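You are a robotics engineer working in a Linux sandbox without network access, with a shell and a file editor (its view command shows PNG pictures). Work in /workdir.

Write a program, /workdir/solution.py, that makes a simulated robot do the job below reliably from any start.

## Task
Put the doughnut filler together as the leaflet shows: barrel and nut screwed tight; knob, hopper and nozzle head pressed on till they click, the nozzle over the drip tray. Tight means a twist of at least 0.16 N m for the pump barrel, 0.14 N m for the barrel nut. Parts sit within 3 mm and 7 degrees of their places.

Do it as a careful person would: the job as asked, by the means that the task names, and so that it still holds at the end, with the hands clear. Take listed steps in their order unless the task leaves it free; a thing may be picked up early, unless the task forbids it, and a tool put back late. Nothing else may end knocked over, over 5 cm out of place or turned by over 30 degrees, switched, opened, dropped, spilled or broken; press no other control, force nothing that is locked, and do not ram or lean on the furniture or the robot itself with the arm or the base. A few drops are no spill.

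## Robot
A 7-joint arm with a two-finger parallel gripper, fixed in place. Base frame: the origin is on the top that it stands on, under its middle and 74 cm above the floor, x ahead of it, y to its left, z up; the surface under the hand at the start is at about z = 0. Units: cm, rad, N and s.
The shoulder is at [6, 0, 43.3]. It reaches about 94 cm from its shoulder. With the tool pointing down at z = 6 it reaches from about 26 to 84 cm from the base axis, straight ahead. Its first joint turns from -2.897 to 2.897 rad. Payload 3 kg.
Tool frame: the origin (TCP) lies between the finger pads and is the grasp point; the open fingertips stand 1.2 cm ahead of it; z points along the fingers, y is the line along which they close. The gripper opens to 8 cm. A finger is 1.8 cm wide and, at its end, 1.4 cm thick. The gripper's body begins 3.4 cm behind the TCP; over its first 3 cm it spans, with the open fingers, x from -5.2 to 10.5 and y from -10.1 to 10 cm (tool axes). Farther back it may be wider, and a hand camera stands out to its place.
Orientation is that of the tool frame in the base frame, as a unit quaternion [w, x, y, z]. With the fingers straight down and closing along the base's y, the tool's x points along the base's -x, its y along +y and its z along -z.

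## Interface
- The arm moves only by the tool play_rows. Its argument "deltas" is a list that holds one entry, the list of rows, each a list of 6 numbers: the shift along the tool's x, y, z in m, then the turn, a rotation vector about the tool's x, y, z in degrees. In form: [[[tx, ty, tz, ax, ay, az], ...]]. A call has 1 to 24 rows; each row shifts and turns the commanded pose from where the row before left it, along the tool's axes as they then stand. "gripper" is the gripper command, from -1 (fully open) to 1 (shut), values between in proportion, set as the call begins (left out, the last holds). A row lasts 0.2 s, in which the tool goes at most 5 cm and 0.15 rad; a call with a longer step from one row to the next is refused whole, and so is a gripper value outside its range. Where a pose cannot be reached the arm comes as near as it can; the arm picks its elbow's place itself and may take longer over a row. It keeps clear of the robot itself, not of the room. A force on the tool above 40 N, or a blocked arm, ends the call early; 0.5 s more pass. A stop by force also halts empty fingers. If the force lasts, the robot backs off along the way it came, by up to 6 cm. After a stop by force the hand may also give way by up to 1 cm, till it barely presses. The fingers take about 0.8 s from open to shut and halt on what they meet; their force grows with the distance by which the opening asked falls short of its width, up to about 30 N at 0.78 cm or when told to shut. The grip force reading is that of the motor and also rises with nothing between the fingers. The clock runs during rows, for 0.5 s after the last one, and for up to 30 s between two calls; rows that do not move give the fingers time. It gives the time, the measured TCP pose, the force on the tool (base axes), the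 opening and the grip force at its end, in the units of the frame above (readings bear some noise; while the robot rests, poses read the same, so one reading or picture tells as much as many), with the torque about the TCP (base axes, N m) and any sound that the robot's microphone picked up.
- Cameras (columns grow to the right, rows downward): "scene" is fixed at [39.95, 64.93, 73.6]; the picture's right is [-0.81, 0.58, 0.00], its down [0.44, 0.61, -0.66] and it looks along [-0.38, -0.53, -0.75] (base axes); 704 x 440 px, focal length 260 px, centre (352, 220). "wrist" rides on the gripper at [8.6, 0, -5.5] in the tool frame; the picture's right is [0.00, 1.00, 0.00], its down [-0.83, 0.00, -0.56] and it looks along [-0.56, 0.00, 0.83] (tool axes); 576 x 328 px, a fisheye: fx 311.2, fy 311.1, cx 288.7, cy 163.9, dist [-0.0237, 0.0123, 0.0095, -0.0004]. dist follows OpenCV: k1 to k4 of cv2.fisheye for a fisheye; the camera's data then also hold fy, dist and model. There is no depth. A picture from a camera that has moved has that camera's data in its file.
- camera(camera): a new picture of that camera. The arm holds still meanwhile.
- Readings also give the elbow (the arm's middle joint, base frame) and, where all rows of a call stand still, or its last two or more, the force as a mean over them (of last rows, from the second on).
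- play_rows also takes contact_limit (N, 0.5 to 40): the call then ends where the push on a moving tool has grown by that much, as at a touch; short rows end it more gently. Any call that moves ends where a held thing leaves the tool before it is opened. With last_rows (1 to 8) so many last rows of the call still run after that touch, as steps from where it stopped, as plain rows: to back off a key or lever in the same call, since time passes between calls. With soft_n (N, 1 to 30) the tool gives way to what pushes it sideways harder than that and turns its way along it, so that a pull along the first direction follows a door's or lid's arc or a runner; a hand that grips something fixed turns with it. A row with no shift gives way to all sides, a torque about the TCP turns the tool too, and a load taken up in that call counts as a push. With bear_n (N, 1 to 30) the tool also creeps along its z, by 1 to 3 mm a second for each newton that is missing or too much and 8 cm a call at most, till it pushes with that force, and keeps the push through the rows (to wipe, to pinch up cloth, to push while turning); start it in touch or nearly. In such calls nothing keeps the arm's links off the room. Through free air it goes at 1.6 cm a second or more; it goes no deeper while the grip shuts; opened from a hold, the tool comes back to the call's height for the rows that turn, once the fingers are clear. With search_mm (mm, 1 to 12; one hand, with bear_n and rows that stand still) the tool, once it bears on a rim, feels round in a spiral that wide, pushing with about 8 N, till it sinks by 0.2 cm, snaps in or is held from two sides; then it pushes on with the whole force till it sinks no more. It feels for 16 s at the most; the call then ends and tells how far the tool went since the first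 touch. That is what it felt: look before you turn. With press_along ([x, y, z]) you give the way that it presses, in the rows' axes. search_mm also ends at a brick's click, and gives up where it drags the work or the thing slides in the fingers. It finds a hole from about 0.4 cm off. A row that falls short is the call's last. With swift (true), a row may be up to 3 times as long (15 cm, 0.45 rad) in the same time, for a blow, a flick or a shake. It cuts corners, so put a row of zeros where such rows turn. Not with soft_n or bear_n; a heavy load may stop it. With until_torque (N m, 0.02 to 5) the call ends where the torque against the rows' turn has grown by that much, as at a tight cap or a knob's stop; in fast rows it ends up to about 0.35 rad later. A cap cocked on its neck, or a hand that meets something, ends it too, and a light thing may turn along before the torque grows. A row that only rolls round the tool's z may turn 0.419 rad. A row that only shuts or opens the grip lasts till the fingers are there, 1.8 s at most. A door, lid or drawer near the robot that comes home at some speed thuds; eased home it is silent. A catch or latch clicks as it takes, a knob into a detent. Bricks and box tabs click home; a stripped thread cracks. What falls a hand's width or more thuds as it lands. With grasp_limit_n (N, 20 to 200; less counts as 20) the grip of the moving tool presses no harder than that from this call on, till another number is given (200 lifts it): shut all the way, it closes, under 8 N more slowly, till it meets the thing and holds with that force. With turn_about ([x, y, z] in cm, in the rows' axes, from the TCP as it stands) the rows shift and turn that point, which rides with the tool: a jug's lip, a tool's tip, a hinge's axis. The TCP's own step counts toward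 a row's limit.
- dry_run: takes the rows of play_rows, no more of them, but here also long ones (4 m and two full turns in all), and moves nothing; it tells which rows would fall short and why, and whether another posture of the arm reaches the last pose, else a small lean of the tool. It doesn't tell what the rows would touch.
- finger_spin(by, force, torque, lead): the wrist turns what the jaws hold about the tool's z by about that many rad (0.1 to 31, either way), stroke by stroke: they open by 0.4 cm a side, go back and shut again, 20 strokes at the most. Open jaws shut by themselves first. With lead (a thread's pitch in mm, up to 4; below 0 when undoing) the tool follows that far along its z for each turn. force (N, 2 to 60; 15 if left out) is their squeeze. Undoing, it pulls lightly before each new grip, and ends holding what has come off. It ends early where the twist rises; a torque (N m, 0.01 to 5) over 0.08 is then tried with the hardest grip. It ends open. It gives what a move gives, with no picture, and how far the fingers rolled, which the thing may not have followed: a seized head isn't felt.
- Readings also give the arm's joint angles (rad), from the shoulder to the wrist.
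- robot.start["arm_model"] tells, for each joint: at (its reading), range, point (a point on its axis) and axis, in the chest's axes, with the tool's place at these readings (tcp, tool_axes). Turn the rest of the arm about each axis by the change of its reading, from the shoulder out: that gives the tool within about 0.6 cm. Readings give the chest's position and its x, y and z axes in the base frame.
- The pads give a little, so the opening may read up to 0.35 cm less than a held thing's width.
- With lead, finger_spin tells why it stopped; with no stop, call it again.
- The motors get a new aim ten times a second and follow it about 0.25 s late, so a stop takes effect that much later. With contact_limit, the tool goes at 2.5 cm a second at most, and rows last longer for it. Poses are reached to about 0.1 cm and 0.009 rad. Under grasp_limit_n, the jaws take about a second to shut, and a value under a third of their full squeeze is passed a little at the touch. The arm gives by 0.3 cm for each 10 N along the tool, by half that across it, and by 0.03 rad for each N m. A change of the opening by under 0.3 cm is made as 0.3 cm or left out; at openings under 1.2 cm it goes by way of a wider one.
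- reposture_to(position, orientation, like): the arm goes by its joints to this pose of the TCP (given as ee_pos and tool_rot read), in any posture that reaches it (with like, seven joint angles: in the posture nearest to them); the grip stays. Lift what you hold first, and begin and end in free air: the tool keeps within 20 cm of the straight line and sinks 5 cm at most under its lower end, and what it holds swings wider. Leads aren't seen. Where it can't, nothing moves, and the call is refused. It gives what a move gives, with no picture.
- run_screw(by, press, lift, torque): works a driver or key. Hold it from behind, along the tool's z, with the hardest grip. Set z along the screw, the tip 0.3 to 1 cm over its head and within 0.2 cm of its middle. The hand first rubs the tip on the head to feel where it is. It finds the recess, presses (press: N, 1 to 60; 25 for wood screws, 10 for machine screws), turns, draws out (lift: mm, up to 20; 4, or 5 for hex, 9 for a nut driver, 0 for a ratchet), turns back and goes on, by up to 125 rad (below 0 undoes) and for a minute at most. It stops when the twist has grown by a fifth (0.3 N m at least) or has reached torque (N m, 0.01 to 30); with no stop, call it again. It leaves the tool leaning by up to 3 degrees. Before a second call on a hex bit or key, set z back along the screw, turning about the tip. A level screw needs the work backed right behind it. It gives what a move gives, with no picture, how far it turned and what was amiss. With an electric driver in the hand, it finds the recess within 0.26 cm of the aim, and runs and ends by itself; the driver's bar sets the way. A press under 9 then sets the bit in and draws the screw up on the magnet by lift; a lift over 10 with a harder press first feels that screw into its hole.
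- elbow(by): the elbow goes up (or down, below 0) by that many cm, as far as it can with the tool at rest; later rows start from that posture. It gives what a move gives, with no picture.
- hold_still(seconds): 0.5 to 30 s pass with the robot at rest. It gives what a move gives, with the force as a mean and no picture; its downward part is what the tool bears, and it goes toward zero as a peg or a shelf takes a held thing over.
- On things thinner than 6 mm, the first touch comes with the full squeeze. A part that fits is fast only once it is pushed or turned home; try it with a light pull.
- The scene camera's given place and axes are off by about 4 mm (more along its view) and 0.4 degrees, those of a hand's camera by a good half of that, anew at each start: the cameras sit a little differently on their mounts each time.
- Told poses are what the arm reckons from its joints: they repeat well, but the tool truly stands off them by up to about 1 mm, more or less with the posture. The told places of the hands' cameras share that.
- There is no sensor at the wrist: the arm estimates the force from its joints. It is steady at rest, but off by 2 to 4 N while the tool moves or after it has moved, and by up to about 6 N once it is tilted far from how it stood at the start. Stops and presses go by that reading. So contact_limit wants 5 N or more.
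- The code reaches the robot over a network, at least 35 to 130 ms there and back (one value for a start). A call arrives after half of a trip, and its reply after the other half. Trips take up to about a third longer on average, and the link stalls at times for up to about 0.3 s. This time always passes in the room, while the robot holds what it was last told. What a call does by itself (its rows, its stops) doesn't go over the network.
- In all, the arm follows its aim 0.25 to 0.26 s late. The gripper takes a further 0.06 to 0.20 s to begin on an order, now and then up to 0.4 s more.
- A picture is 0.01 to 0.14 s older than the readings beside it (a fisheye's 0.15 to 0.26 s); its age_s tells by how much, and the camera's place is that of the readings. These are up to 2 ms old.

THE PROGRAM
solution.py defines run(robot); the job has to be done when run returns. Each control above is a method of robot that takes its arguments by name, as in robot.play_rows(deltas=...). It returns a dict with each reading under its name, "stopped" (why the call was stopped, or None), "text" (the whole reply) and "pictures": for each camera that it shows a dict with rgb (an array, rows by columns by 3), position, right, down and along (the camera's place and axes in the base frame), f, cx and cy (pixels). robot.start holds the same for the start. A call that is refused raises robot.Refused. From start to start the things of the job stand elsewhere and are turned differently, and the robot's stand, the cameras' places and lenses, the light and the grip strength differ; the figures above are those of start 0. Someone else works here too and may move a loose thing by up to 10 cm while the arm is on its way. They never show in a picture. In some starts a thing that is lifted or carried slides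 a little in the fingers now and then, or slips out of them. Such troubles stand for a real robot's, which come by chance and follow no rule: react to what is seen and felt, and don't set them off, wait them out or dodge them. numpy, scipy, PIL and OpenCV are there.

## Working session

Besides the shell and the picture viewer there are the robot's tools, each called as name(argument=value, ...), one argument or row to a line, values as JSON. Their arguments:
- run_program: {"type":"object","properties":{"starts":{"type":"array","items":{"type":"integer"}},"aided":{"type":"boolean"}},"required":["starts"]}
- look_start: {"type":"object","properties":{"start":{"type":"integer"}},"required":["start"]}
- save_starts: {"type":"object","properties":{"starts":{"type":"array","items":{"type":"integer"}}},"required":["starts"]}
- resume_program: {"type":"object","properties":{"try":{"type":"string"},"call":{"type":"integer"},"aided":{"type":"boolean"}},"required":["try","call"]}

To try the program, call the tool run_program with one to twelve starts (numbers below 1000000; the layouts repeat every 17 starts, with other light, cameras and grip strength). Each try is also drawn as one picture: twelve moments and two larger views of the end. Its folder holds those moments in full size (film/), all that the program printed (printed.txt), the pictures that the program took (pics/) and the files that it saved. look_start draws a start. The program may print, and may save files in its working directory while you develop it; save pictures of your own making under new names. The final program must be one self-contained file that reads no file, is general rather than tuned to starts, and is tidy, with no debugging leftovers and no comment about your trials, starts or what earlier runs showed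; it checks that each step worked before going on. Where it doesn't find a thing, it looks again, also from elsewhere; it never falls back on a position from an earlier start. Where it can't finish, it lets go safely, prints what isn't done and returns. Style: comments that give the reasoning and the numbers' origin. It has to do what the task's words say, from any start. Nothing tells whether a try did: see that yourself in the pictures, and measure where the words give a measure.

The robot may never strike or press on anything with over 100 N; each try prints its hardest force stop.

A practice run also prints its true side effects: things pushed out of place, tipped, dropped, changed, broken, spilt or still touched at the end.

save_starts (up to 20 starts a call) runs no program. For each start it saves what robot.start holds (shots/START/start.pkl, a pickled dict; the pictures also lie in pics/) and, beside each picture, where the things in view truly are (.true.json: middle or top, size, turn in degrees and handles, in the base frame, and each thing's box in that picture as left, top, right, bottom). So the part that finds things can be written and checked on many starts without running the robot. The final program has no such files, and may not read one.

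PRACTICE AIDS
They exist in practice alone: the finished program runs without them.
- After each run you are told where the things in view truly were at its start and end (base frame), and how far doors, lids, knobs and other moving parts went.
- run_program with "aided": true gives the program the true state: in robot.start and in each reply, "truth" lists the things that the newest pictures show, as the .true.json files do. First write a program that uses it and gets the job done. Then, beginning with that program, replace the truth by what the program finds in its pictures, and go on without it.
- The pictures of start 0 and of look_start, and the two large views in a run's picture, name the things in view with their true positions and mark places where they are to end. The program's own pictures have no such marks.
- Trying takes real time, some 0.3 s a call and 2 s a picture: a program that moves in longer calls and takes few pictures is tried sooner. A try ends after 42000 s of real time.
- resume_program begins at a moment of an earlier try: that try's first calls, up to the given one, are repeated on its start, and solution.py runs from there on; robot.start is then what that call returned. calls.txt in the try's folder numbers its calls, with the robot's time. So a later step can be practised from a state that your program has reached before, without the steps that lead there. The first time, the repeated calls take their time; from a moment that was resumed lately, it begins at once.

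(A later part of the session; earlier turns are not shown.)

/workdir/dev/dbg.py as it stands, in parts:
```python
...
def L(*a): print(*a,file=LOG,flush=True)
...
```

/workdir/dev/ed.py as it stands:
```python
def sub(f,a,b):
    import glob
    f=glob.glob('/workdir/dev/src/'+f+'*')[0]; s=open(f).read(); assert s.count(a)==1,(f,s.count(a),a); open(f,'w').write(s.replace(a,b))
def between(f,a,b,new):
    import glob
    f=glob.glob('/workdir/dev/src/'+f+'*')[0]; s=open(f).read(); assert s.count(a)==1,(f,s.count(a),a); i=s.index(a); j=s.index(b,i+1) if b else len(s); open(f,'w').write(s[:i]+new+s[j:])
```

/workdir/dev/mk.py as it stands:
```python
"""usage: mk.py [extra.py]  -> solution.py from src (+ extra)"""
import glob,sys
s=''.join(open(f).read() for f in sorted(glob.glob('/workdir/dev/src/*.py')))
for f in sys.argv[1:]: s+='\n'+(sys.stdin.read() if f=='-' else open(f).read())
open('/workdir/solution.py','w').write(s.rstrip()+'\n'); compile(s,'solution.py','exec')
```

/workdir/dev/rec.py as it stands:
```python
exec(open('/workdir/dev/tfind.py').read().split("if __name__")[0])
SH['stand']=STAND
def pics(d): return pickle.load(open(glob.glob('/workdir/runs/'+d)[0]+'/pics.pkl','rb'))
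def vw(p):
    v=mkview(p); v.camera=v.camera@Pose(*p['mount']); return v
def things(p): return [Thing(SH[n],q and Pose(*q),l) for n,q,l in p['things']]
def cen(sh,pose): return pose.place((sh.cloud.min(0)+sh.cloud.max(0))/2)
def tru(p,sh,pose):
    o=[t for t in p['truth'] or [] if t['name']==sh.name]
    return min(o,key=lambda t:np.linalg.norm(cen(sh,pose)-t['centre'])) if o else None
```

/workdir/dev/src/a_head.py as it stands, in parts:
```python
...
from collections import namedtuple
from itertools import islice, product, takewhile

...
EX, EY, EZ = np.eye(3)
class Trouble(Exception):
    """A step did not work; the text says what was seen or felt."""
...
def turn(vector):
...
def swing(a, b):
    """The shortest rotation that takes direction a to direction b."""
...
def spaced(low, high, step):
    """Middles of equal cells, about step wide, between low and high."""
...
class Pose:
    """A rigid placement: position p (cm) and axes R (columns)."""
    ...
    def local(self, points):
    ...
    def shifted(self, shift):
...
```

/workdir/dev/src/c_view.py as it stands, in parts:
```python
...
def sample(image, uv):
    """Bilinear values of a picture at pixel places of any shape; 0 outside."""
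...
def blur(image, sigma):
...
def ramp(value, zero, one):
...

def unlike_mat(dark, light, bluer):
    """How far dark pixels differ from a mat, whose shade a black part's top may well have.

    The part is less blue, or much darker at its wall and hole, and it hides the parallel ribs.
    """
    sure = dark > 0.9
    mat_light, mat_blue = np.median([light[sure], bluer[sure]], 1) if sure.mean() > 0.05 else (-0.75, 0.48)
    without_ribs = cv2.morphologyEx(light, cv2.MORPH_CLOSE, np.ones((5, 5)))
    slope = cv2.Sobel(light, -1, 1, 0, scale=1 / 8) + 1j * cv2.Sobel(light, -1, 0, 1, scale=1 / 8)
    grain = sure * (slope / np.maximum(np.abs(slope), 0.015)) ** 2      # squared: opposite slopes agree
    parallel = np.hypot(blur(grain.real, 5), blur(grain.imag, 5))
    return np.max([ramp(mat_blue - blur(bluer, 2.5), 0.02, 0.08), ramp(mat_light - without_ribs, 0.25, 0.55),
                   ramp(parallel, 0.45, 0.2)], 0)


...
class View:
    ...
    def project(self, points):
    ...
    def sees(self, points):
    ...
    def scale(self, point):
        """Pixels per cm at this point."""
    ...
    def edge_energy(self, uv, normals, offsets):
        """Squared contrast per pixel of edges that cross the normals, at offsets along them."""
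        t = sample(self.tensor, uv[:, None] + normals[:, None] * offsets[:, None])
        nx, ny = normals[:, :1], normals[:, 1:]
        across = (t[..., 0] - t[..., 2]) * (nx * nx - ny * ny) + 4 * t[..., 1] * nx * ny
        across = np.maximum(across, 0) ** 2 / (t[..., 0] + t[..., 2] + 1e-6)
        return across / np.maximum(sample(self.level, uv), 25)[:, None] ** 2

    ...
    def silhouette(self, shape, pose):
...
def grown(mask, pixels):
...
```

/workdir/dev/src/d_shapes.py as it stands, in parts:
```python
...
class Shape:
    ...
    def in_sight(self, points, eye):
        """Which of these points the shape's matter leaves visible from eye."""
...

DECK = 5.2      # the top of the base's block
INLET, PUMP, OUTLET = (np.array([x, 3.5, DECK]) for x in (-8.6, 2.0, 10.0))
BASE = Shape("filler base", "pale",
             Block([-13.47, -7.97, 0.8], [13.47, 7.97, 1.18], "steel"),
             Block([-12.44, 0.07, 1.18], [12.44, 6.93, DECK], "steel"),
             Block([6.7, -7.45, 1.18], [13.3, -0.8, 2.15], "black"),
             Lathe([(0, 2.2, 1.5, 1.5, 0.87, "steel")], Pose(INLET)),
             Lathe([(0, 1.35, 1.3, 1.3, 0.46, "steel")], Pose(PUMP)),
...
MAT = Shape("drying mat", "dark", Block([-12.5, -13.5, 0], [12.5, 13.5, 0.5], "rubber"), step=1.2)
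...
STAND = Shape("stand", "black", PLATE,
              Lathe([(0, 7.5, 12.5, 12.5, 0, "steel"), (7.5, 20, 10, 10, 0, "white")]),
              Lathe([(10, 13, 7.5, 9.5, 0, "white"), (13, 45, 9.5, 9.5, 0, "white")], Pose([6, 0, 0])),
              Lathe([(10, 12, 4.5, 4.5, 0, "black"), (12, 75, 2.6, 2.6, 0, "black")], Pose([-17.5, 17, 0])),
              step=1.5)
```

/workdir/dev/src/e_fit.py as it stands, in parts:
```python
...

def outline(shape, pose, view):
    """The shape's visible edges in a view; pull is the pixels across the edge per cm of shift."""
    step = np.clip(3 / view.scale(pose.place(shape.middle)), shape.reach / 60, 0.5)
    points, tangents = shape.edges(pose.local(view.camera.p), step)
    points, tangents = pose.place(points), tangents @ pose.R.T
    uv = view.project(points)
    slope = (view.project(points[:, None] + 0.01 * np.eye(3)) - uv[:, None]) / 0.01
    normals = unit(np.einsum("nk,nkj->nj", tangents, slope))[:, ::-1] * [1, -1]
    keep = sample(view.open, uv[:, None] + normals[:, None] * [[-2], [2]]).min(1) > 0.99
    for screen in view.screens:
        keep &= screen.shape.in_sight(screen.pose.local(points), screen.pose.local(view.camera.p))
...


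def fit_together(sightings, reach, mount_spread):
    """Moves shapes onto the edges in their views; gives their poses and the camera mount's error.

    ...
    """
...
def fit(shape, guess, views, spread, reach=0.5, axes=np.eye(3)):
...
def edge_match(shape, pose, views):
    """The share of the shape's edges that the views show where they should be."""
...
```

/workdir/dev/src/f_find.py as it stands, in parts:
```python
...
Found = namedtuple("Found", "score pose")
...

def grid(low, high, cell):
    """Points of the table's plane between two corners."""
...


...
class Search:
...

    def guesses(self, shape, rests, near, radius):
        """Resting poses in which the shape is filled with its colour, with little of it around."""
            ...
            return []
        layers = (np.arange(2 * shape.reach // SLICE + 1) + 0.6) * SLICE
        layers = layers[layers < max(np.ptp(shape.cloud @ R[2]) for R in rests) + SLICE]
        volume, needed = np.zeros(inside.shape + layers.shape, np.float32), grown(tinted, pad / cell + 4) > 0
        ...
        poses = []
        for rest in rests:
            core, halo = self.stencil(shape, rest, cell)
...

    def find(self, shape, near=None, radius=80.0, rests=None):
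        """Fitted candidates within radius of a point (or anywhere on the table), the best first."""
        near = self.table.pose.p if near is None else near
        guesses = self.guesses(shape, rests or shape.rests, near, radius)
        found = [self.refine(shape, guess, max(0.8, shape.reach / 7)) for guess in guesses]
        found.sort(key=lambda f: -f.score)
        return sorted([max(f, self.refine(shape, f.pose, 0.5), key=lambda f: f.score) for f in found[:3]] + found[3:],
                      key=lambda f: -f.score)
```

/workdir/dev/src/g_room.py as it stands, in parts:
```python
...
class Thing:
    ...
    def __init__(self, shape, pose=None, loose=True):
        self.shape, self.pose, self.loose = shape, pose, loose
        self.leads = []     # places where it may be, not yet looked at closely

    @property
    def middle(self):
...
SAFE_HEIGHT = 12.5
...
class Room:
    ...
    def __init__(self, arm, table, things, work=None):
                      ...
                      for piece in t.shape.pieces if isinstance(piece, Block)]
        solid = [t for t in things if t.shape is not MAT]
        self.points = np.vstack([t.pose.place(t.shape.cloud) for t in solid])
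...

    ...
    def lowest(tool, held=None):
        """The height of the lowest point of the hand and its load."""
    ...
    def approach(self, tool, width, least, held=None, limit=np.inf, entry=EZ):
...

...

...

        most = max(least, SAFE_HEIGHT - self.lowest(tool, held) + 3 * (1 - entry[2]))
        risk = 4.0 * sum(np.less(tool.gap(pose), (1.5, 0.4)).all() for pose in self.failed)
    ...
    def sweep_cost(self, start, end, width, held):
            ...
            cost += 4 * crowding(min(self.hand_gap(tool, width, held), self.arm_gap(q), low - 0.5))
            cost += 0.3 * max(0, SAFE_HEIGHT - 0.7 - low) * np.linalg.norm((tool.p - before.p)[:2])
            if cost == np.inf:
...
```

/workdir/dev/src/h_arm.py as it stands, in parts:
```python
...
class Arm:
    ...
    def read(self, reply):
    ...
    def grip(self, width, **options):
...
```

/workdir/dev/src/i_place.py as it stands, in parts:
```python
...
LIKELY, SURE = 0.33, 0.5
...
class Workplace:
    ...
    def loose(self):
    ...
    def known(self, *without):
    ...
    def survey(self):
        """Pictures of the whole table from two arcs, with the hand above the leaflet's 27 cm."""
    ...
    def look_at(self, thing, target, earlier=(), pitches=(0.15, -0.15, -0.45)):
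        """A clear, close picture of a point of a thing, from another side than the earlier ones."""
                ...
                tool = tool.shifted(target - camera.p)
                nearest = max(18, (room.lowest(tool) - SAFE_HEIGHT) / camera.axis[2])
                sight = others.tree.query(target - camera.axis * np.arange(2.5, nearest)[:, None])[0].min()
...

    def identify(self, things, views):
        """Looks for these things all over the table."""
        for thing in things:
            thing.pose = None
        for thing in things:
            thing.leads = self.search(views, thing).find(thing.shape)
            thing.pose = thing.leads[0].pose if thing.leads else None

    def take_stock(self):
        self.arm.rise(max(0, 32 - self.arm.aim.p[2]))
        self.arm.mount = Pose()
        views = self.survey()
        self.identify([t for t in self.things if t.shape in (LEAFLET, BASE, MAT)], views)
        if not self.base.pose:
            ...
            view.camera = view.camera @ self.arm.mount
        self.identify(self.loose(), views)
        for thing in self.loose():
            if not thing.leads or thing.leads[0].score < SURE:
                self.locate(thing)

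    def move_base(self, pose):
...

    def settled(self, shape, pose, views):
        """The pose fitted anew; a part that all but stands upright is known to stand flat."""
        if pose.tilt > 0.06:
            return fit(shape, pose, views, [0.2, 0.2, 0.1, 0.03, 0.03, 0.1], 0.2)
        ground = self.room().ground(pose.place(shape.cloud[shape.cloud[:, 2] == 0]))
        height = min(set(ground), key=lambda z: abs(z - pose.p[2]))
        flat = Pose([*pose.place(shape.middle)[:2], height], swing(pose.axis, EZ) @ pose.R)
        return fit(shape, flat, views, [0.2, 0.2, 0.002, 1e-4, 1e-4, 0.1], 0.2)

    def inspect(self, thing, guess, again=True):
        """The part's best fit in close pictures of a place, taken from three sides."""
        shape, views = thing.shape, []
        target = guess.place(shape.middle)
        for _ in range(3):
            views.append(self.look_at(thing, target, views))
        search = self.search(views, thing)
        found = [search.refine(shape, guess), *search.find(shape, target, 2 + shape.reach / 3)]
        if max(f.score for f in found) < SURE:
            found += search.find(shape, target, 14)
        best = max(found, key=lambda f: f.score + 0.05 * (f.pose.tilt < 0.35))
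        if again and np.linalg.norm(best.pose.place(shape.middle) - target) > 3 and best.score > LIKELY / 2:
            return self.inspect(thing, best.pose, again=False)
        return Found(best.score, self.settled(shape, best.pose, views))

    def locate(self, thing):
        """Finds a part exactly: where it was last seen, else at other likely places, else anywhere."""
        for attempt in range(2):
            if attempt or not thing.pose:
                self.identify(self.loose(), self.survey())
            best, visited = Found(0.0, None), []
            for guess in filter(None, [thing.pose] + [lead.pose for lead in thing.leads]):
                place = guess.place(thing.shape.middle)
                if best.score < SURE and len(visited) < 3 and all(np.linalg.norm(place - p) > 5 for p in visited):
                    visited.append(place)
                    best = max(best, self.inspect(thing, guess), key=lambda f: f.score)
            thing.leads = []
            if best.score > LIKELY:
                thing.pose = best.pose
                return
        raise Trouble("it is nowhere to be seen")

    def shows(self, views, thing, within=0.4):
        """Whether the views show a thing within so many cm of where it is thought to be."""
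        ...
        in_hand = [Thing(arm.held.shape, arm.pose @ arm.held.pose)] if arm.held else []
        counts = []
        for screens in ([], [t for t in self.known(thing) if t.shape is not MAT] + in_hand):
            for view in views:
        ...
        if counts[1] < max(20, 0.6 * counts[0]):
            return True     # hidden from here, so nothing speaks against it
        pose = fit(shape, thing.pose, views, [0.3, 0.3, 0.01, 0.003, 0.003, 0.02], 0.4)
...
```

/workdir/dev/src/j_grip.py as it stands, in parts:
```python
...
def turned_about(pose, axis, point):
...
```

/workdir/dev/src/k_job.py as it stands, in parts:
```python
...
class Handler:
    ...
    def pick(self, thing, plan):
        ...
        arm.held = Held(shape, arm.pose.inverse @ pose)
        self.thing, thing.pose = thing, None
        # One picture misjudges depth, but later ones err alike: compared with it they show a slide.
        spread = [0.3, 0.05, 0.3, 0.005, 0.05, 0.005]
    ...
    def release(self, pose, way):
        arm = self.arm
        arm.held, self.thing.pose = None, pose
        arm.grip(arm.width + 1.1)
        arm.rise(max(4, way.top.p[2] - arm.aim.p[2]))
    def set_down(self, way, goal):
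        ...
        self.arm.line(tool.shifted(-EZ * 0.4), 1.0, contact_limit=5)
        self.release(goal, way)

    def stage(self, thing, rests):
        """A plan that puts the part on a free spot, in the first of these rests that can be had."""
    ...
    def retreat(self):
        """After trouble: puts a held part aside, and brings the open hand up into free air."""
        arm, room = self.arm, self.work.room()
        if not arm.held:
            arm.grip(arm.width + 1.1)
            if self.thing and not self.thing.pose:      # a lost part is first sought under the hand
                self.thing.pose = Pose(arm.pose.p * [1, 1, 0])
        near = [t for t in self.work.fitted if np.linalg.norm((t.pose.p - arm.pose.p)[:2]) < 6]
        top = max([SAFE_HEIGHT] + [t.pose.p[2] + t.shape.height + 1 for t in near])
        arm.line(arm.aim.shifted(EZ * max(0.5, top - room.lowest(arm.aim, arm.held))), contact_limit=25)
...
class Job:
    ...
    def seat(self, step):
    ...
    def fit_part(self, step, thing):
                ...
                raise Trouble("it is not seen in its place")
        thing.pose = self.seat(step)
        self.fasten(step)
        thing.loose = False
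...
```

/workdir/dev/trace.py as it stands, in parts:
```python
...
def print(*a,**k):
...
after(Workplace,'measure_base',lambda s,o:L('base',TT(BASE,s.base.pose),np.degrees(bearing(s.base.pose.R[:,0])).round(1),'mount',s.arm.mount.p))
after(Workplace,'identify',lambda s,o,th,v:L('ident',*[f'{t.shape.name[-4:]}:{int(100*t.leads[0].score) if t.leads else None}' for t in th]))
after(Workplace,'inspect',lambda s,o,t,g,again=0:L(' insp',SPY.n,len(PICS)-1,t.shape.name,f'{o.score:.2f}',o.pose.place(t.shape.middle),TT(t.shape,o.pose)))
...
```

```bash
cd /workdir && ./al 025_start28 374 378 q | cut -c1-120; ./lf 025_start28 p | grep -B4 '!! 377' | head -4; ./al 025_start24 235 235;  ./lf 025_start24 p | grep -B3 '!! 235'; rm -f a.png; python3 dev/show.py 025_start20 140,40,436,290 1 4 41 51 81 128; cp a.png /tmp/1.png; python3 dev/show.py 025_start24 140,40,436,290 1 4 29 73 83 118; python3 -c "
import cv2,numpy as np; cv2.imwrite('a.png',np.vstack([cv2.imread('/tmp/1.png'),cv2.imread('a.png')]))"
```

```text
374 repost  t700.0 p[33.73,-24.51,23.26] F[0.7,1.2,-2.1] Mz-0.25 w0.36/39   q [-0.59 -0.11 -0.14  2.82 -0.05  0.42  1.66
375 {'gripper': -1.0} t701.3 p[33.76,-24.52,23.22] F[0.1,0.5,0.2] Mz-0.25 w8.01/0   q [-0.59 -0.1  -0.14  2.82 -0.04  0.
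376 hold_s {'seconds': 3} t704.9 p[33.76,-24.52,23.22] F[0.0,0.4,0.2] Mz-0.25 w8.01/0   q [-0.59 -0.1  -0.14  2.82 -0.04
377 repost  t706.9 p[34.88,-19.55,17.09] F[0.1,1.2,0.4] Mz-0.14 w8.01/0 the force on the tool passed its limit at 52 N  
378 {'gripper': -1.0} t707.6 p[34.88,-19.55,17.09] F[0.0,1.3,-0.4] Mz-0.18 w8.01/0   q [-0.16  0.1  -0.39  2.82  0.2   0
 insp 363 119 hopper 0.61 [36.46 29.73 5.5] err[0.05 0.03 0.] tilt0/0
 shows 120 hopper True 0.87 0.09 err[0.05 0.03 0.] tilt0/0
 shows 121 hopper True 0.65 0.12 err[0.05 0.03 0.] tilt0/0
 pick 372 lean0 cost 0.0 0.0 0.0 w0.36 to [48. 26. 0.]
235 {'cl': 10} t435.8 p[37.66,-9.96,2.1] F[-0.7,1.3,0.8] Mz0.2 w4.39/0 stopped in row 2: touch 
 insp 229 86 dose 0.88 [37.61 -9.92 0.6] err[0. -0.02 0.] tilt0/0
 shows 87 dose True 0.99 0.01 err[0. -0.02 0.] tilt0/0
 shows 88 dose True 0.97 0.09 err[0. -0.02 0.] tilt0/0
!! 235 the hand did not get down to it
```

View /workdir/a.png

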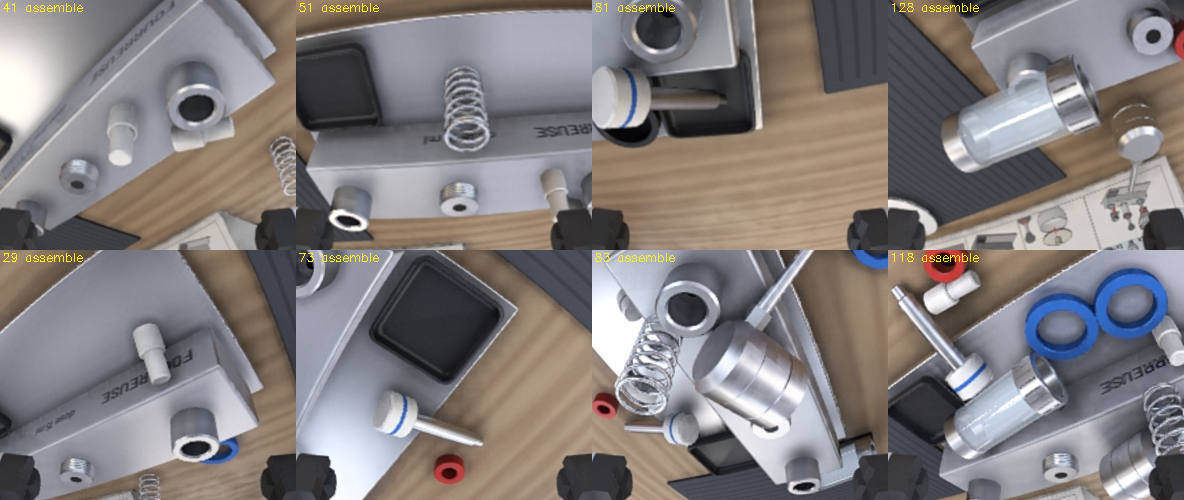

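```bash
cd /workdir && cat >> dev/src/f_find.py <<'E'
class EdgeSearch:
    """Looks for a part in any pose, also on top of like-coloured things, by the edges alone."""

    def __init__(self, views, others):
        self.views, self.fresh = views, {}
        for view in views:
            explained = np.zeros(view.open.shape, np.uint8)
            for thing in others:
                if thing.shape in (BASE, MAT, STAND):
                    columns, rows = outline(thing.shape, thing.pose, view).uv.round().astype(int).T
                    explained[rows, columns] = 1
                else:
                    explained |= view.silhouette(thing.shape, thing.pose)
            view.screens = [t for t in others if t.shape is not MAT]
            view.tensor *= 1 - grown(explained, 2)[..., None]
            # All edges with a contrast over 3 % a pixel count alike.
            self.fresh[view] = view.tensor / (view.tensor[..., :1] + view.tensor[..., 2:] + (0.03 * view.level[..., None]) ** 2)

    def busy_places(self, shape, near, radius):
        """Points round which all views show unexplained edges in the part's colour."""
        points = (grid(near - radius, near + radius, 0.7).reshape(-1, 1, 3) + EZ * np.arange(0.7, 16, 0.7)[:, None]).reshape(-1, 3)
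        total, count = 0.0, 0.0
        for view, fresh in self.fresh.items():
            edges = (fresh[..., 0] + fresh[..., 2]) * view.colours[shape.colour]
            seen = view.sees(points)
            for screen in view.screens:
                if screen.shape is BASE:
                    seen &= BASE.in_sight(screen.pose.local(points), screen.pose.local(view.camera.p))
            total += seen * np.sqrt(sample(blur(edges, 0.3 * shape.reach * view.scale(near)), view.project(points)))
            count += seen
        merit = total / np.maximum(count + 0.5, 3.5)
        for _ in range(4):
            place = points[merit.argmax()]
            merit[np.linalg.norm(points - place, axis=1) < 1.2 * shape.reach] = 0
            yield place

    def guesses(self, shape, place):
        """The poses near a place in which the outline runs best along the blurred edges."""
        step = shape.reach / 5
        shifts = step * (np.indices((7, 7, 7)).reshape(3, -1).T - 3)
        views = [view for view in self.views if view.sees(place)]
        blurred = [blur(self.fresh[view], 0.5 * step * view.scale(place)) for view in views]
        found = []
        for tilt in np.radians(range(0, 91 if shape.symmetric else 181, 18)):
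            for yaw in spaced(0, 2 * np.pi, 0.35 / (np.sin(tilt) + 1e-3)):
                R = turn(EZ * yaw) @ turn(EY * tilt)
                pose, scores = Pose(place - R @ shape.middle, R), np.zeros(len(shifts))
                for view, tensor in zip(views, blurred):
                    edge = outline(shape, pose, view, screened=False)
                    some = slice(None, None, 1 + len(edge.points) // 40)
                    nx, ny = edge.normals[some].T
                    t = sample(tensor, view.project(edge.points[some] + shifts[:, None]))
                    across = (t[..., 0] - t[..., 2]) * (nx * nx - ny * ny) + 4 * t[..., 1] * nx * ny
                    scores += np.sqrt(across.clip(0, 0.3)).sum(1) / (len(nx) + 3)
                found.append(Found(scores.max(), pose.shifted(shifts[scores.argmax()])))
        return [f.pose for f in sorted(found, key=lambda f: -f.score)[:6]]

    def refine(self, shape, pose):
        for reach in (shape.reach / 4, 0.3):
            pose = fit(shape, pose, self.views, [reach, reach, reach, 0.15, 0.15, 0.15], reach)
            if not shape.round:
                pose = max(turned_about(pose, pose.axis, pose.p), key=lambda p: edge_match(shape, p, self.views))
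        counts = [sum(len(outline(shape, pose, view, screened).points) for view in self.views) for screened in (True, False)]
        tint = np.mean([sample(view.colours[shape.colour], view.project(pose.place(shape.cloud))).mean()
                        for view in self.views if view.sees(pose.p)] or 0)
        return Found(edge_match(shape, pose, self.views) * ramp(counts[0] / (counts[1] + 1), 0.3, 0.6) * ramp(tint, 0.1, 0.4), pose)

    def find(self, shape, near, radius):
        return max((self.refine(shape, guess) for place in self.busy_places(shape, near, radius)
                    for guess in self.guesses(shape, place)), key=lambda f: f.score)


E
cat > /tmp/e.py <<'E'
exec(open('/workdir/dev/ed.py').read())
sub('e','def outline(shape, pose, view):','def outline(shape, pose, view, screened=True):')
sub('e','for screen in view.screens:','for screen in view.screens if screened else ():')
E
python3 /tmp/e.py; python3 dev/mk.py; cat > dev/tdrop.py <<'E'
exec(open('/workdir/dev/rec.py').read())
import re
cases=[]
for r in (20,24,28):
    for l in open(f'/workdir/runs/025_start{r}/log.txt'):
        m=re.match(r'DROP (.*) 4 (\d+) \[(.*)\] (\d+)',l)
        if m: cases.append((r,SH[m[1]],int(m[2]),np.array(m[3].split(),float),int(m[4])))
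cache={}
for r,sh,i,l,tilt in cases[int(sys.argv[1])::2]:
    P=cache.get(r) or cache.setdefault(r,pics(f'025_start{r}')); th=things(P[i]); c=th[2].pose.place(l)
    me=min([t for t in th if t.shape is sh and t.pose],key=lambda t:np.linalg.norm(t.middle-c))
    t0=time.time(); S=EdgeSearch([vw(p) for p in P[i-3:i+1]],[t for t in th if t.pose and t is not me]); o=[]
    for pl in S.busy_places(sh,c+[2,-2,0],12):
        f=max((S.refine(sh,g) for g in S.guesses(sh,pl)),key=lambda f:f.score); o.append((f.score,np.linalg.norm(cen(sh,f.pose)-c),np.degrees(f.pose.tilt),np.linalg.norm(pl-c)))
    b=max(o); print(r,i,sh.name[-6:],'%.2f e%.1f t%.0f/%d'%(*b[:3],tilt),'pk%.1f'%min(x[3] for x in o),'2nd %.2f'%max([x[0] for x in o if x[1]>1]+[0]),'%.0fs'%(time.time()-t0),flush=True)
E
cat > td <<'E'
export OMP_NUM_THREADS=1 OPENBLAS_NUM_THREADS=1; (python3 dev/tdrop.py 0 & python3 dev/tdrop.py 1; wait) 2>&1 | sort -n -k1 -k2
E
bash td
```

```text
20 31 valve 0.63 e0.1 t1/0 pk1.4 2nd 0.19 10s
20 41 valve 0.63 e0.1 t90/90 pk0.9 2nd 0.26 10s
20 51 spring 0.80 e0.2 t0/0 pk0.4 2nd 0.50 9s
20 61 p knob 0.34 e10.6 t49/0 pk9.4 2nd 0.34 12s
20 71 el nut 0.72 e0.1 t178/180 pk1.4 2nd 0.35 13s
20 81 piston 0.68 e0.1 t129/129 pk1.9 2nd 0.23 14s
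20 98 e ring 0.95 e0.1 t2/180 pk0.5 2nd 0.00 9s
20 108 l ring 0.47 e0.1 t29/29 pk1.6 2nd 0.40 11s
20 118 l ring 0.89 e0.0 t1/0 pk1.8 2nd 0.00 10s
20 128 barrel 0.66 e0.1 t90/90 pk3.2 2nd 0.32 19s
20 138 hopper 0.25 e9.3 t95/87 pk2.8 2nd 0.25 21s
20 148 er lid 0.24 e13.7 t169/35 pk5.3 2nd 0.24 20s
24 29 valve 0.74 e0.1 t28/27 pk1.2 2nd 0.35 10s
24 39 valve 0.69 e0.0 t1/0 pk1.4 2nd 0.20 9s
24 49 spring 0.66 e0.1 t1/0 pk0.7 2nd 0.58 8s
24 73 piston 0.70 e0.1 t108/108 pk2.9 2nd 0.26 11s
24 83 e head 0.32 e4.4 t141/90 pk3.6 2nd 0.32 48s
24 98 l ring 1.00 e0.1 t1/180 pk1.7 2nd 0.00 10s
24 108 l ring 0.89 e0.1 t3/0 pk1.8 2nd 0.17 9s
24 118 barrel 0.32 e3.0 t63/82 pk2.4 2nd 0.32 15s
24 135 er lid 0.24 e13.4 t74/55 pk5.1 2nd 0.24 17s
28 36 valve 0.78 e0.1 t0/0 pk0.7 2nd 0.39 7s
28 46 spring 0.84 e0.1 t1/0 pk0.4 2nd 0.55 8s
28 56 p knob 0.58 e0.1 t0/0 pk2.1 2nd 0.37 11s
28 66 el nut 0.93 e0.1 t1/0 pk0.8 2nd 0.47 10s
28 89 e ring 0.92 e0.1 t3/180 pk0.9 2nd 0.00 8s
28 99 l ring 0.81 e0.1 t0/0 pk1.5 2nd 0.00 11s
28 109 l ring 0.99 e0.1 t0/0 pk1.4 2nd 0.00 9s
```

```bash
cd /workdir && cat > /tmp/e.py <<'E'
exec(open('/workdir/dev/ed.py').read())
sub('f','in (BASE, MAT, STAND):','in (BASE, STAND):')
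sub('f','(np.indices((7, 7, 7)).reshape(3, -1).T - 3)','(np.indices((9, 9, 9)).reshape(3, -1).T - 4)')
sub('f','0.3 * shape.reach * view.scale(near)','0.4 * shape.reach * view.scale(near)')
sub('f','-f.score)[:6]]','-f.score)[:10]]')
sub('f','for reach in (shape.reach / 4, 0.3):','for reach in (shape.reach / 4, shape.reach / 6, 0.3):')
E
python3 /tmp/e.py; python3 dev/mk.py; bash td | awk '{e=substr($(NF-5),2); if (e+0>0.3) print; else n++} END{print n}'
```

```text
20 61 p knob 0.41 e14.8 t10/0 pk9.4 2nd 0.41 22s
20 71 el nut 0.74 e1.1 t18/180 pk1.1 2nd 0.74 27s
20 148 er lid 0.23 e8.4 t86/35 pk6.9 2nd 0.23 42s
24 83 e head 0.34 e4.0 t80/90 pk3.6 2nd 0.34 125s
24 135 er lid 0.32 e14.1 t73/55 pk8.1 2nd 0.32 37s
28 56 p knob 0.38 e13.1 t105/0 pk6.1 2nd 0.38 25s
22
```

```bash
cd /workdir && rm -f a.png; python3 dev/show.py 025_start20 140,40,436,290 1 4 60 61 147 148; cp a.png /tmp/1.png; python3 dev/show.py 025_start24 140,40,436,290 1 4 81 82 134 135; python3 -c "
import cv2,numpy as np; cv2.imwrite('a.png',cv2.resize(np.vstack([cv2.imread('/tmp/1.png'),cv2.imread('a.png')]),None,fx=.8,fy=.8,interpolation=cv2.INTER_AREA))"
```

```text
(no output)
```

View /workdir/a.png

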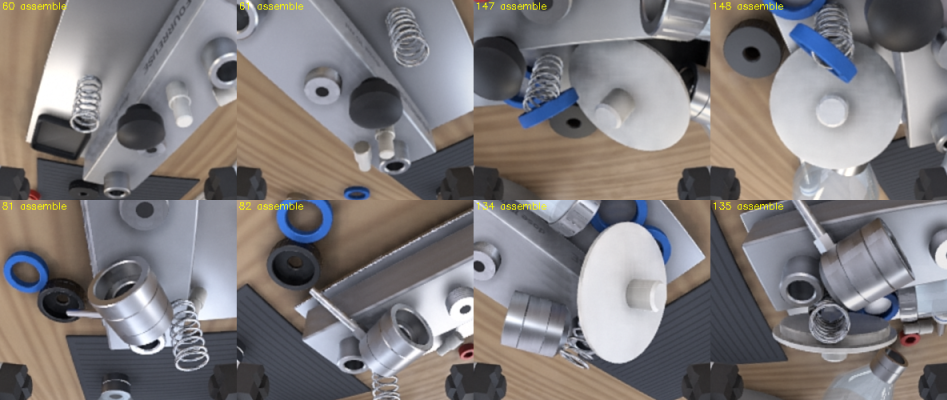

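```bash
cd /workdir && cat > /tmp/e.py <<'E'
exec(open('/workdir/dev/ed.py').read())
between('f','class EdgeSearch',None,'''class EdgeSearch:
    """Looks for a part in any pose, also on top of like-coloured things, by its edges.

    The edges that the other things explain are struck from the views.
    """

    def __init__(self, views, others):
        self.views, self.edges = views, {}
        for view in views:
            explained = np.zeros(view.open.shape, np.uint8)
            for thing in others:
                if thing.shape in (BASE, STAND):
                    columns, rows = outline(thing.shape, thing.pose, view).uv.round().astype(int).T
                    explained[rows, columns] = 1
                elif thing.shape is not MAT:
                    explained |= view.silhouette(thing.shape, thing.pose)
                else:       # only its ribs: a part in front of it keeps its outline
                    explained |= view.silhouette(MAT, thing.pose) & (1 - grown(view.colours["dark"] < 0.5, 6))
            view.screens = [t for t in others if t.shape is not MAT]
            view.tensor *= 1 - grown(explained, 2)[..., None]
            # All edges with a contrast over 3 % a pixel count alike.
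            energy = view.tensor[..., 0] + view.tensor[..., 2] + (0.03 * view.level) ** 2
            self.edges[view] = view.tensor / energy[..., None]

    def busy_places(self, shape, near, radius):
        """Points round which the views agree on edges of the part's colour."""
        plane = grid(near - radius, near + radius, 0.7).reshape(-1, 3)
        points = np.vstack([plane + EZ * height for height in np.arange(0.7, 16, 0.7)])
        total = count = 0.0
        for view, edges in self.edges.items():
            busy = (edges[..., 0] + edges[..., 2]) * ramp(blur(view.colours[shape.colour], 3), 0.1, 0.3)
            seen = view.sees(points)
            for base in [t for t in view.screens if t.shape is BASE]:
                seen &= BASE.in_sight(base.pose.local(points), base.pose.local(view.camera.p))
            total += seen * np.sqrt(sample(blur(busy, 0.3 * shape.reach * view.scale(near)), view.project(points)))
            count += seen
        merit = total / np.maximum(count + 0.5, 3.5)
        for _ in range(8):
            place = points[merit.argmax()]
            merit[np.linalg.norm(points - place, axis=1) < 1.2 * shape.reach] = 0
            yield place

    def guesses(self, shape, place):
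        """For each way that the axis may point, the pose near a place that best follows the edges."""
        step = shape.reach / 5
        shifts = step * (np.indices((7, 7, 7)).reshape(3, -1).T - 3)
        blurred = {v: blur(self.edges[v], 0.5 * step * v.scale(place)) for v in self.views if v.sees(place)}
        for tilt in np.radians(range(0, 91 if shape.symmetric else 181, 18)):
            for yaw in spaced(0, 2 * np.pi, 0.35 / (np.sin(tilt) + 1e-3)):
                R = turn(EZ * yaw) @ turn(EY * tilt)
                pose, scores = Pose(place - R @ shape.middle, R), np.zeros(len(shifts))
                for view, tensor in blurred.items():
                    edge = outline(shape, pose, view, screened=False)
                    some = slice(None, None, 1 + len(edge.points) // 40)
                    met = crossing(sample(tensor, view.project(edge.points[some] + shifts[:, None])), edge.normals[some])
                    scores += np.sqrt(met.clip(0, 0.3)).sum(1) / (met.shape[1] + 3)
                yield Found(scores.max(), pose.shifted(shifts[scores.argmax()]))

    def refine(self, shape, pose):
        """Fits a guess; one that is mostly hidden, or of another colour, scores nothing."""
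        views = self.views
        for reach in (shape.reach / 4, shape.reach / 6, 0.3):
            pose = fit(shape, pose, views, [reach] * 3 + [0.15] * 3, reach)
            if not shape.round:
                pose = max(turned_about(pose, pose.axis, pose.p), key=lambda p: edge_match(shape, p, views))
        tint = max(sample(v.colours[shape.colour], v.project(pose.place(shape.cloud))).mean() for v in views)
        plain = ramp(share_in_sight(shape, pose, views), 0.3, 0.6) * ramp(tint, 0.2, 0.5)
        return Found(plain * edge_match(shape, pose, views), pose)

    def find(self, shape, near, radius):
        guesses = [guess for place in self.busy_places(shape, near, radius) for guess in best_first(self.guesses(shape, place))[:6]]
        return best_first(self.refine(shape, guess.pose) for guess in best_first(guesses)[:24])[0]


''')
sub('f','''def grid(''','''def best_first(found):
    return sorted(found, key=lambda f: -f.score)


def grid(''')
sub('f','''        found = [self.refine(shape, guess, max(0.8, shape.reach / 7)) for guess in guesses]
        found.sort(key=lambda f: -f.score)
        return sorted([max(f, self.refine(shape, f.pose, 0.5), key=lambda f: f.score) for f in found[:3]] + found[3:],
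                      key=lambda f: -f.score)
''','''        found = best_first(self.refine(shape, guess, max(0.8, shape.reach / 7)) for guess in guesses)
        return best_first([best_first([f, self.refine(shape, f.pose, 0.5)])[0] for f in found[:3]] + found[3:])
''')
sub('f','near=None, radius=80.0, rests=None)','near=None, radius=80.0)')
sub('f','self.guesses(shape, rests or shape.rests, near, radius)','self.guesses(shape, near, radius)')
sub('f','def guesses(self, shape, rests, near, radius)','def guesses(self, shape, near, radius)')
sub('f','for R in rests)','for R in shape.rests)'); sub('f','for rest in rests:','for rest in shape.rests:')
sub('c','''        nx, ny = normals[:, :1], normals[:, 1:]
        across = (t[..., 0] - t[..., 2]) * (nx * nx - ny * ny) + 4 * t[..., 1] * nx * ny
        across = np.maximum(across, 0) ** 2''','''        across = np.maximum(crossing(t, normals[:, None]), 0) ** 2''')
sub('c','''def unlike_mat''','''def crossing(tensor, normals):
    """By how much the squared slope along the normals exceeds that along the edge."""
    nx, ny = normals[..., 0], normals[..., 1]
    return (tensor[..., 0] - tensor[..., 2]) * (nx * nx - ny * ny) + 4 * tensor[..., 1] * nx * ny


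def unlike_mat''')
sub('e','''def fit_together''','''def share_in_sight(shape, pose, views):
    """The share of the shape's edges that the views' screens leave in sight."""
    left, whole = (sum(len(outline(shape, pose, v, screened).points) for v in views) for screened in (True, False))
    return left / (whole + 15)      # a mere handful of points tells nothing


def fit_together''')
between('i','        counts = []\n','            return True     # hidden','''        for view in views:
            view.screens = [t for t in self.known(thing) if t.shape is not MAT] + in_hand
        if share_in_sight(shape, thing.pose, views) < 0.5:
''')
s=open('/workdir/dev/tdrop.py').read()
s=s[:s.index('    for pl in')]+'''    f=S.find(sh,c+[2,-2,0],12); e=np.linalg.norm(cen(sh,f.pose)-c); print(r,i,sh.name[-4:],'%.2f'%f.score,'' if e<.3 else 'BAD%.1f'%e,end='; ',flush=True)
'''
open('/workdir/dev/tdrop.py','w').write(s)
E
python3 /tmp/e.py; python3 dev/mk.py; time bash td
```

```text
20 31 alve 0.63 ; 20 41 alve 0.63 ; 20 51 ring 0.79 ; 20 61 knob 0.68 ; 20 71  nut 0.72 ; 20 81 ston 0.69 ; 20 98 ring 0.95 ; 20 108 ring 0.47 ; 20 118 ring 0.89 ; 20 128 rrel 0.66 ; 20 138 pper 0.30 BAD8.6; 24 29 alve 0.74 ; 20 148  lid 0.24 BAD13.7; 24 49 ring 0.67 ; 24 39 alve 0.69 ; 24 73 ston 0.70 ; 24 98 ring 1.00 ; 24 118 rrel 0.38 BAD6.6; 24 83 head 0.34 BAD4.0; 28 36 alve 0.78 ; 24 108 ring 0.89 ; 28 56 knob 0.38 BAD11.4; 28 89 ring 0.92 ; 24 135  lid 0.46 BAD16.0; 28 109 ring 0.99 ; 28 46 ring 0.84 ; 28 66  nut 0.93 ; 28 99 ring 0.81 ; 
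real	4m1.480s
user	7m17.787s
sys	0m1.047s
```

```bash
cd /workdir && cat > /tmp/e.py <<'E'
exec(open('/workdir/dev/ed.py').read())
sub('g','''not yet looked at closely
''','''not yet looked at closely
        self.astray = False     # it may have fallen, and lie anyhow, even on the filler
''')
sub('g','''        solid = [t for t''','''        self.safe_height = max([SAFE_HEIGHT] + [STUB_TOP + t.shape.height + 1 for t in things if t.astray])
        solid = [t for t''')
sub('g','most = max(least, SAFE_HEIGHT -','most = max(least, self.safe_height -')
sub('g','max(0, SAFE_HEIGHT - 0.7','max(0, self.safe_height - 0.7')
sub('d','''DECK = 5.2      # the top of the base's block
''','''DECK, STUB_TOP = 5.2, 7.4       # the tops of the base's block and of its two valve stubs
''')
sub('i','(room.lowest(tool) - SAFE_HEIGHT)','(room.lowest(tool) - room.safe_height)')
between('i','    def settled','    def shows','''    def settled(self, shape, pose, views):
        """The pose fitted anew; a part that all but stands upright on the ground is known to stand flat."""
        ground = self.room().ground(pose.place(shape.cloud[shape.cloud[:, 2] == 0]))
        height = min(set(ground), key=lambda z: abs(z - pose.p[2]))
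        if pose.tilt > 0.06 or abs(height - pose.p[2]) > 0.5:
            return fit(shape, pose, views, [0.2, 0.2, 0.1, 0.03, 0.03, 0.1], 0.2)
        flat = Pose([*pose.place(shape.middle)[:2], height], swing(pose.axis, EZ) @ pose.R)
        return fit(shape, flat, views, [0.2, 0.2, 0.002, 1e-4, 1e-4, 0.1], 0.2)

    def inspect(self, thing, guess, again=True):
        """The part's best fit in close pictures of a place, taken from three sides."""
        shape, views = thing.shape, []
        target = guess.place(shape.middle)
        for _ in range(3):
            views.append(self.look_at(thing, target, views))
        search = self.search(views, thing)
        found = [search.refine(shape, guess), *search.find(shape, target, 2 + shape.reach / 3)]
        if max(f.score for f in found) < SURE:
            found += search.find(shape, target, 14)
        best = max(found, key=lambda f: f.score + 0.05 * (f.pose.tilt < 0.35))
        if thing.astray and best.score < SURE:
            match = edge_match(shape, best.pose, views) if best.score > LIKELY else 0
            odd = EdgeSearch(views, self.known(thing)).find(shape, target, 12)
            best = odd if odd.score > max(SURE, match) else best
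        if again and np.linalg.norm(best.pose.place(shape.middle) - target) > 3 and best.score > LIKELY / 2:
            return self.inspect(thing, best.pose, again=False)
        return Found(best.score, self.settled(shape, best.pose, views))

    def locate(self, thing):
        """Finds a part exactly: where it was last seen, else at other likely places, else anywhere."""
        for attempt in range(2):
            if attempt or not thing.pose:
                self.identify(self.loose(), self.survey())
            guesses = [thing.pose, *thing.leads]
            if thing.astray and not attempt:
                guesses += [self.base.pose @ Pose([x, 0, 3]) for x in (-6.5, 6.5)]
            best, visited = Found(0.0, None), []
            for guess in filter(None, guesses):
                place = guess.place(thing.shape.middle)
                if best.score < SURE and len(visited) < 4 and all(np.linalg.norm(place - p) > 5 for p in visited):
                    visited.append(place)
                    best = max(best, self.inspect(thing, guess), key=lambda f: f.score)
            thing.leads = []
            if best.score > LIKELY:
                thing.pose, thing.astray = best.pose, False
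                return
        raise Trouble("it is nowhere to be seen")

''')
between('i','    def identify','    def take_stock','''    def identify(self, things, views):
        """Looks for these things all over the table; gives those that it is not sure of."""
        doubtful = []
        for thing in things:
            thing.pose = None
        for thing in things:
            found = self.search(views, thing).find(thing.shape)
            thing.pose, *thing.leads = [f.pose for f in found if f.score >= found[0].score / 2] or [None]
            if not found or found[0].score < SURE:
                doubtful.append(thing)
        return doubtful

''')
sub('i','''        self.identify(self.loose(), views)
        for thing in self.loose():
            if not thing.leads or thing.leads[0].score < SURE:
                self.locate(thing)
''','''        for thing in self.identify(self.loose(), views):
            self.locate(thing)
''')
sub('f','''        self.views, self.edges = views, {}
        for view in views:
''','''        self.views, self.edges = [copy(view) for view in views], {}
        for view in self.views:
''')
sub('f','view.tensor *= 1 - grown(explained, 2)[..., None]','view.tensor = view.tensor * (1 - grown(explained, 2)[..., None])')
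sub('a','from itertools','from copy import copy\nfrom itertools')
sub('k','''        self.thing, thing.pose = thing, None
''','''        self.thing, thing.pose, thing.leads = thing, None, [pose]
''')
sub('k','''        self.release(goal, way)
''','''        self.release(goal, way)
        self.thing = None
''')
sub('k','''        arm.held, self.thing.pose = None, pose
''','''        arm.held, self.thing.pose, self.thing.leads = None, pose, []
''')
sub('k','''        arm, room = self.arm, self.work.room()
        if not arm.held:
            arm.grip(arm.width + 1.1)
            if self.thing and not self.thing.pose:      # a lost part is first sought under the hand
                self.thing.pose = Pose(arm.pose.p * [1, 1, 0])
''','''        arm, thing = self.arm, self.thing
        if not arm.held:
            arm.grip(arm.width + 1.1)
            if thing and thing.loose:       # a lost part is first sought under the hand
                thing.pose, thing.astray = thing.pose or Pose(arm.pose.p * [1, 1, 0]), True
        room = self.work.room()
''')
sub('k','top = max([SAFE_HEIGHT] +','top = max([room.safe_height] +')
sub('k','''        thing.pose = self.seat(step)
        self.fasten''','''        thing.pose, thing.astray = self.seat(step), False
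        self.fasten''')
s=open('/workdir/dev/trace.py').read()
s=s.replace("""L('ident',*[f'{t.shape.name[-4:]}:{int(100*t.leads[0].score) if t.leads else None}' for t in th])""","""L('ident doubt',*[t.shape.name for t in o])""")
open('/workdir/dev/trace.py','w').write(s)
E
python3 /tmp/e.py; python3 dev/mk.py dev/dbg.py dev/trace.py; grep -h insp runs/02[24]*/log.txt | awk '{n=$4; i=5; if ($5 !~ /^[0-9]/) {n=n $5; i=6}; if ($i+0<0.5 && $i+0>0.1) printf "%s:%s ", n,$i}' | tr ' ' '\n' | sort | uniq | tr '\n' ' ' | sed 's/pump//g'
```

```text
barrelnut:0.47 hopper:0.41 hopper:0.42 hopper:0.43 hopper:0.44 hopper:0.45 hopper:0.47 hopper:0.48 nozzlehead:0.11 nozzlehead:0.14 nozzlehead:0.47 nozzlehead:0.49 knob:0.11 knob:0.13 knob:0.14 knob:0.17 knob:0.18 knob:0.25 knob:0.26 knob:0.37 knob:0.39 knob:0.41 knob:0.42 knob:0.46 knob:0.47 knob:0.48 spring:0.40 
```

```bash
cd /workdir && grep -E "insp.*knob 0.(2|3)" runs/02[24]*/log.txt | sed 's/  */ /g; s/runs.//; s/log.txt//' | cut -c1-100 | head -5
```

```text
022_start27/: insp 64 29 pump knob 0.26 [ 52.51 -15.16 0.97] err[ 10.51 -47.46 -0.73] tilt12/64
022_start27/: insp 64 29 pump knob 0.26 [ 52.51 -15.16 0.97] err[ 10.51 -47.46 -0.73] tilt12/64
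024_start19/: insp 69 28 pump knob 0.25 [ 61.6 -36.14 0.29] err[ 50.3 -65.84 -1.71] tilt16/0
024_start19/: insp 441 115 pump knob 0.39 [11.29 29.7 1.95] err[-0.11 0. -0.05] tilt0/0
024_start19/: insp 464 123 pump knob 0.37 [11.34 29.78 1.95] err[ 0.04 -0.02 -0.05] tilt0/0
```

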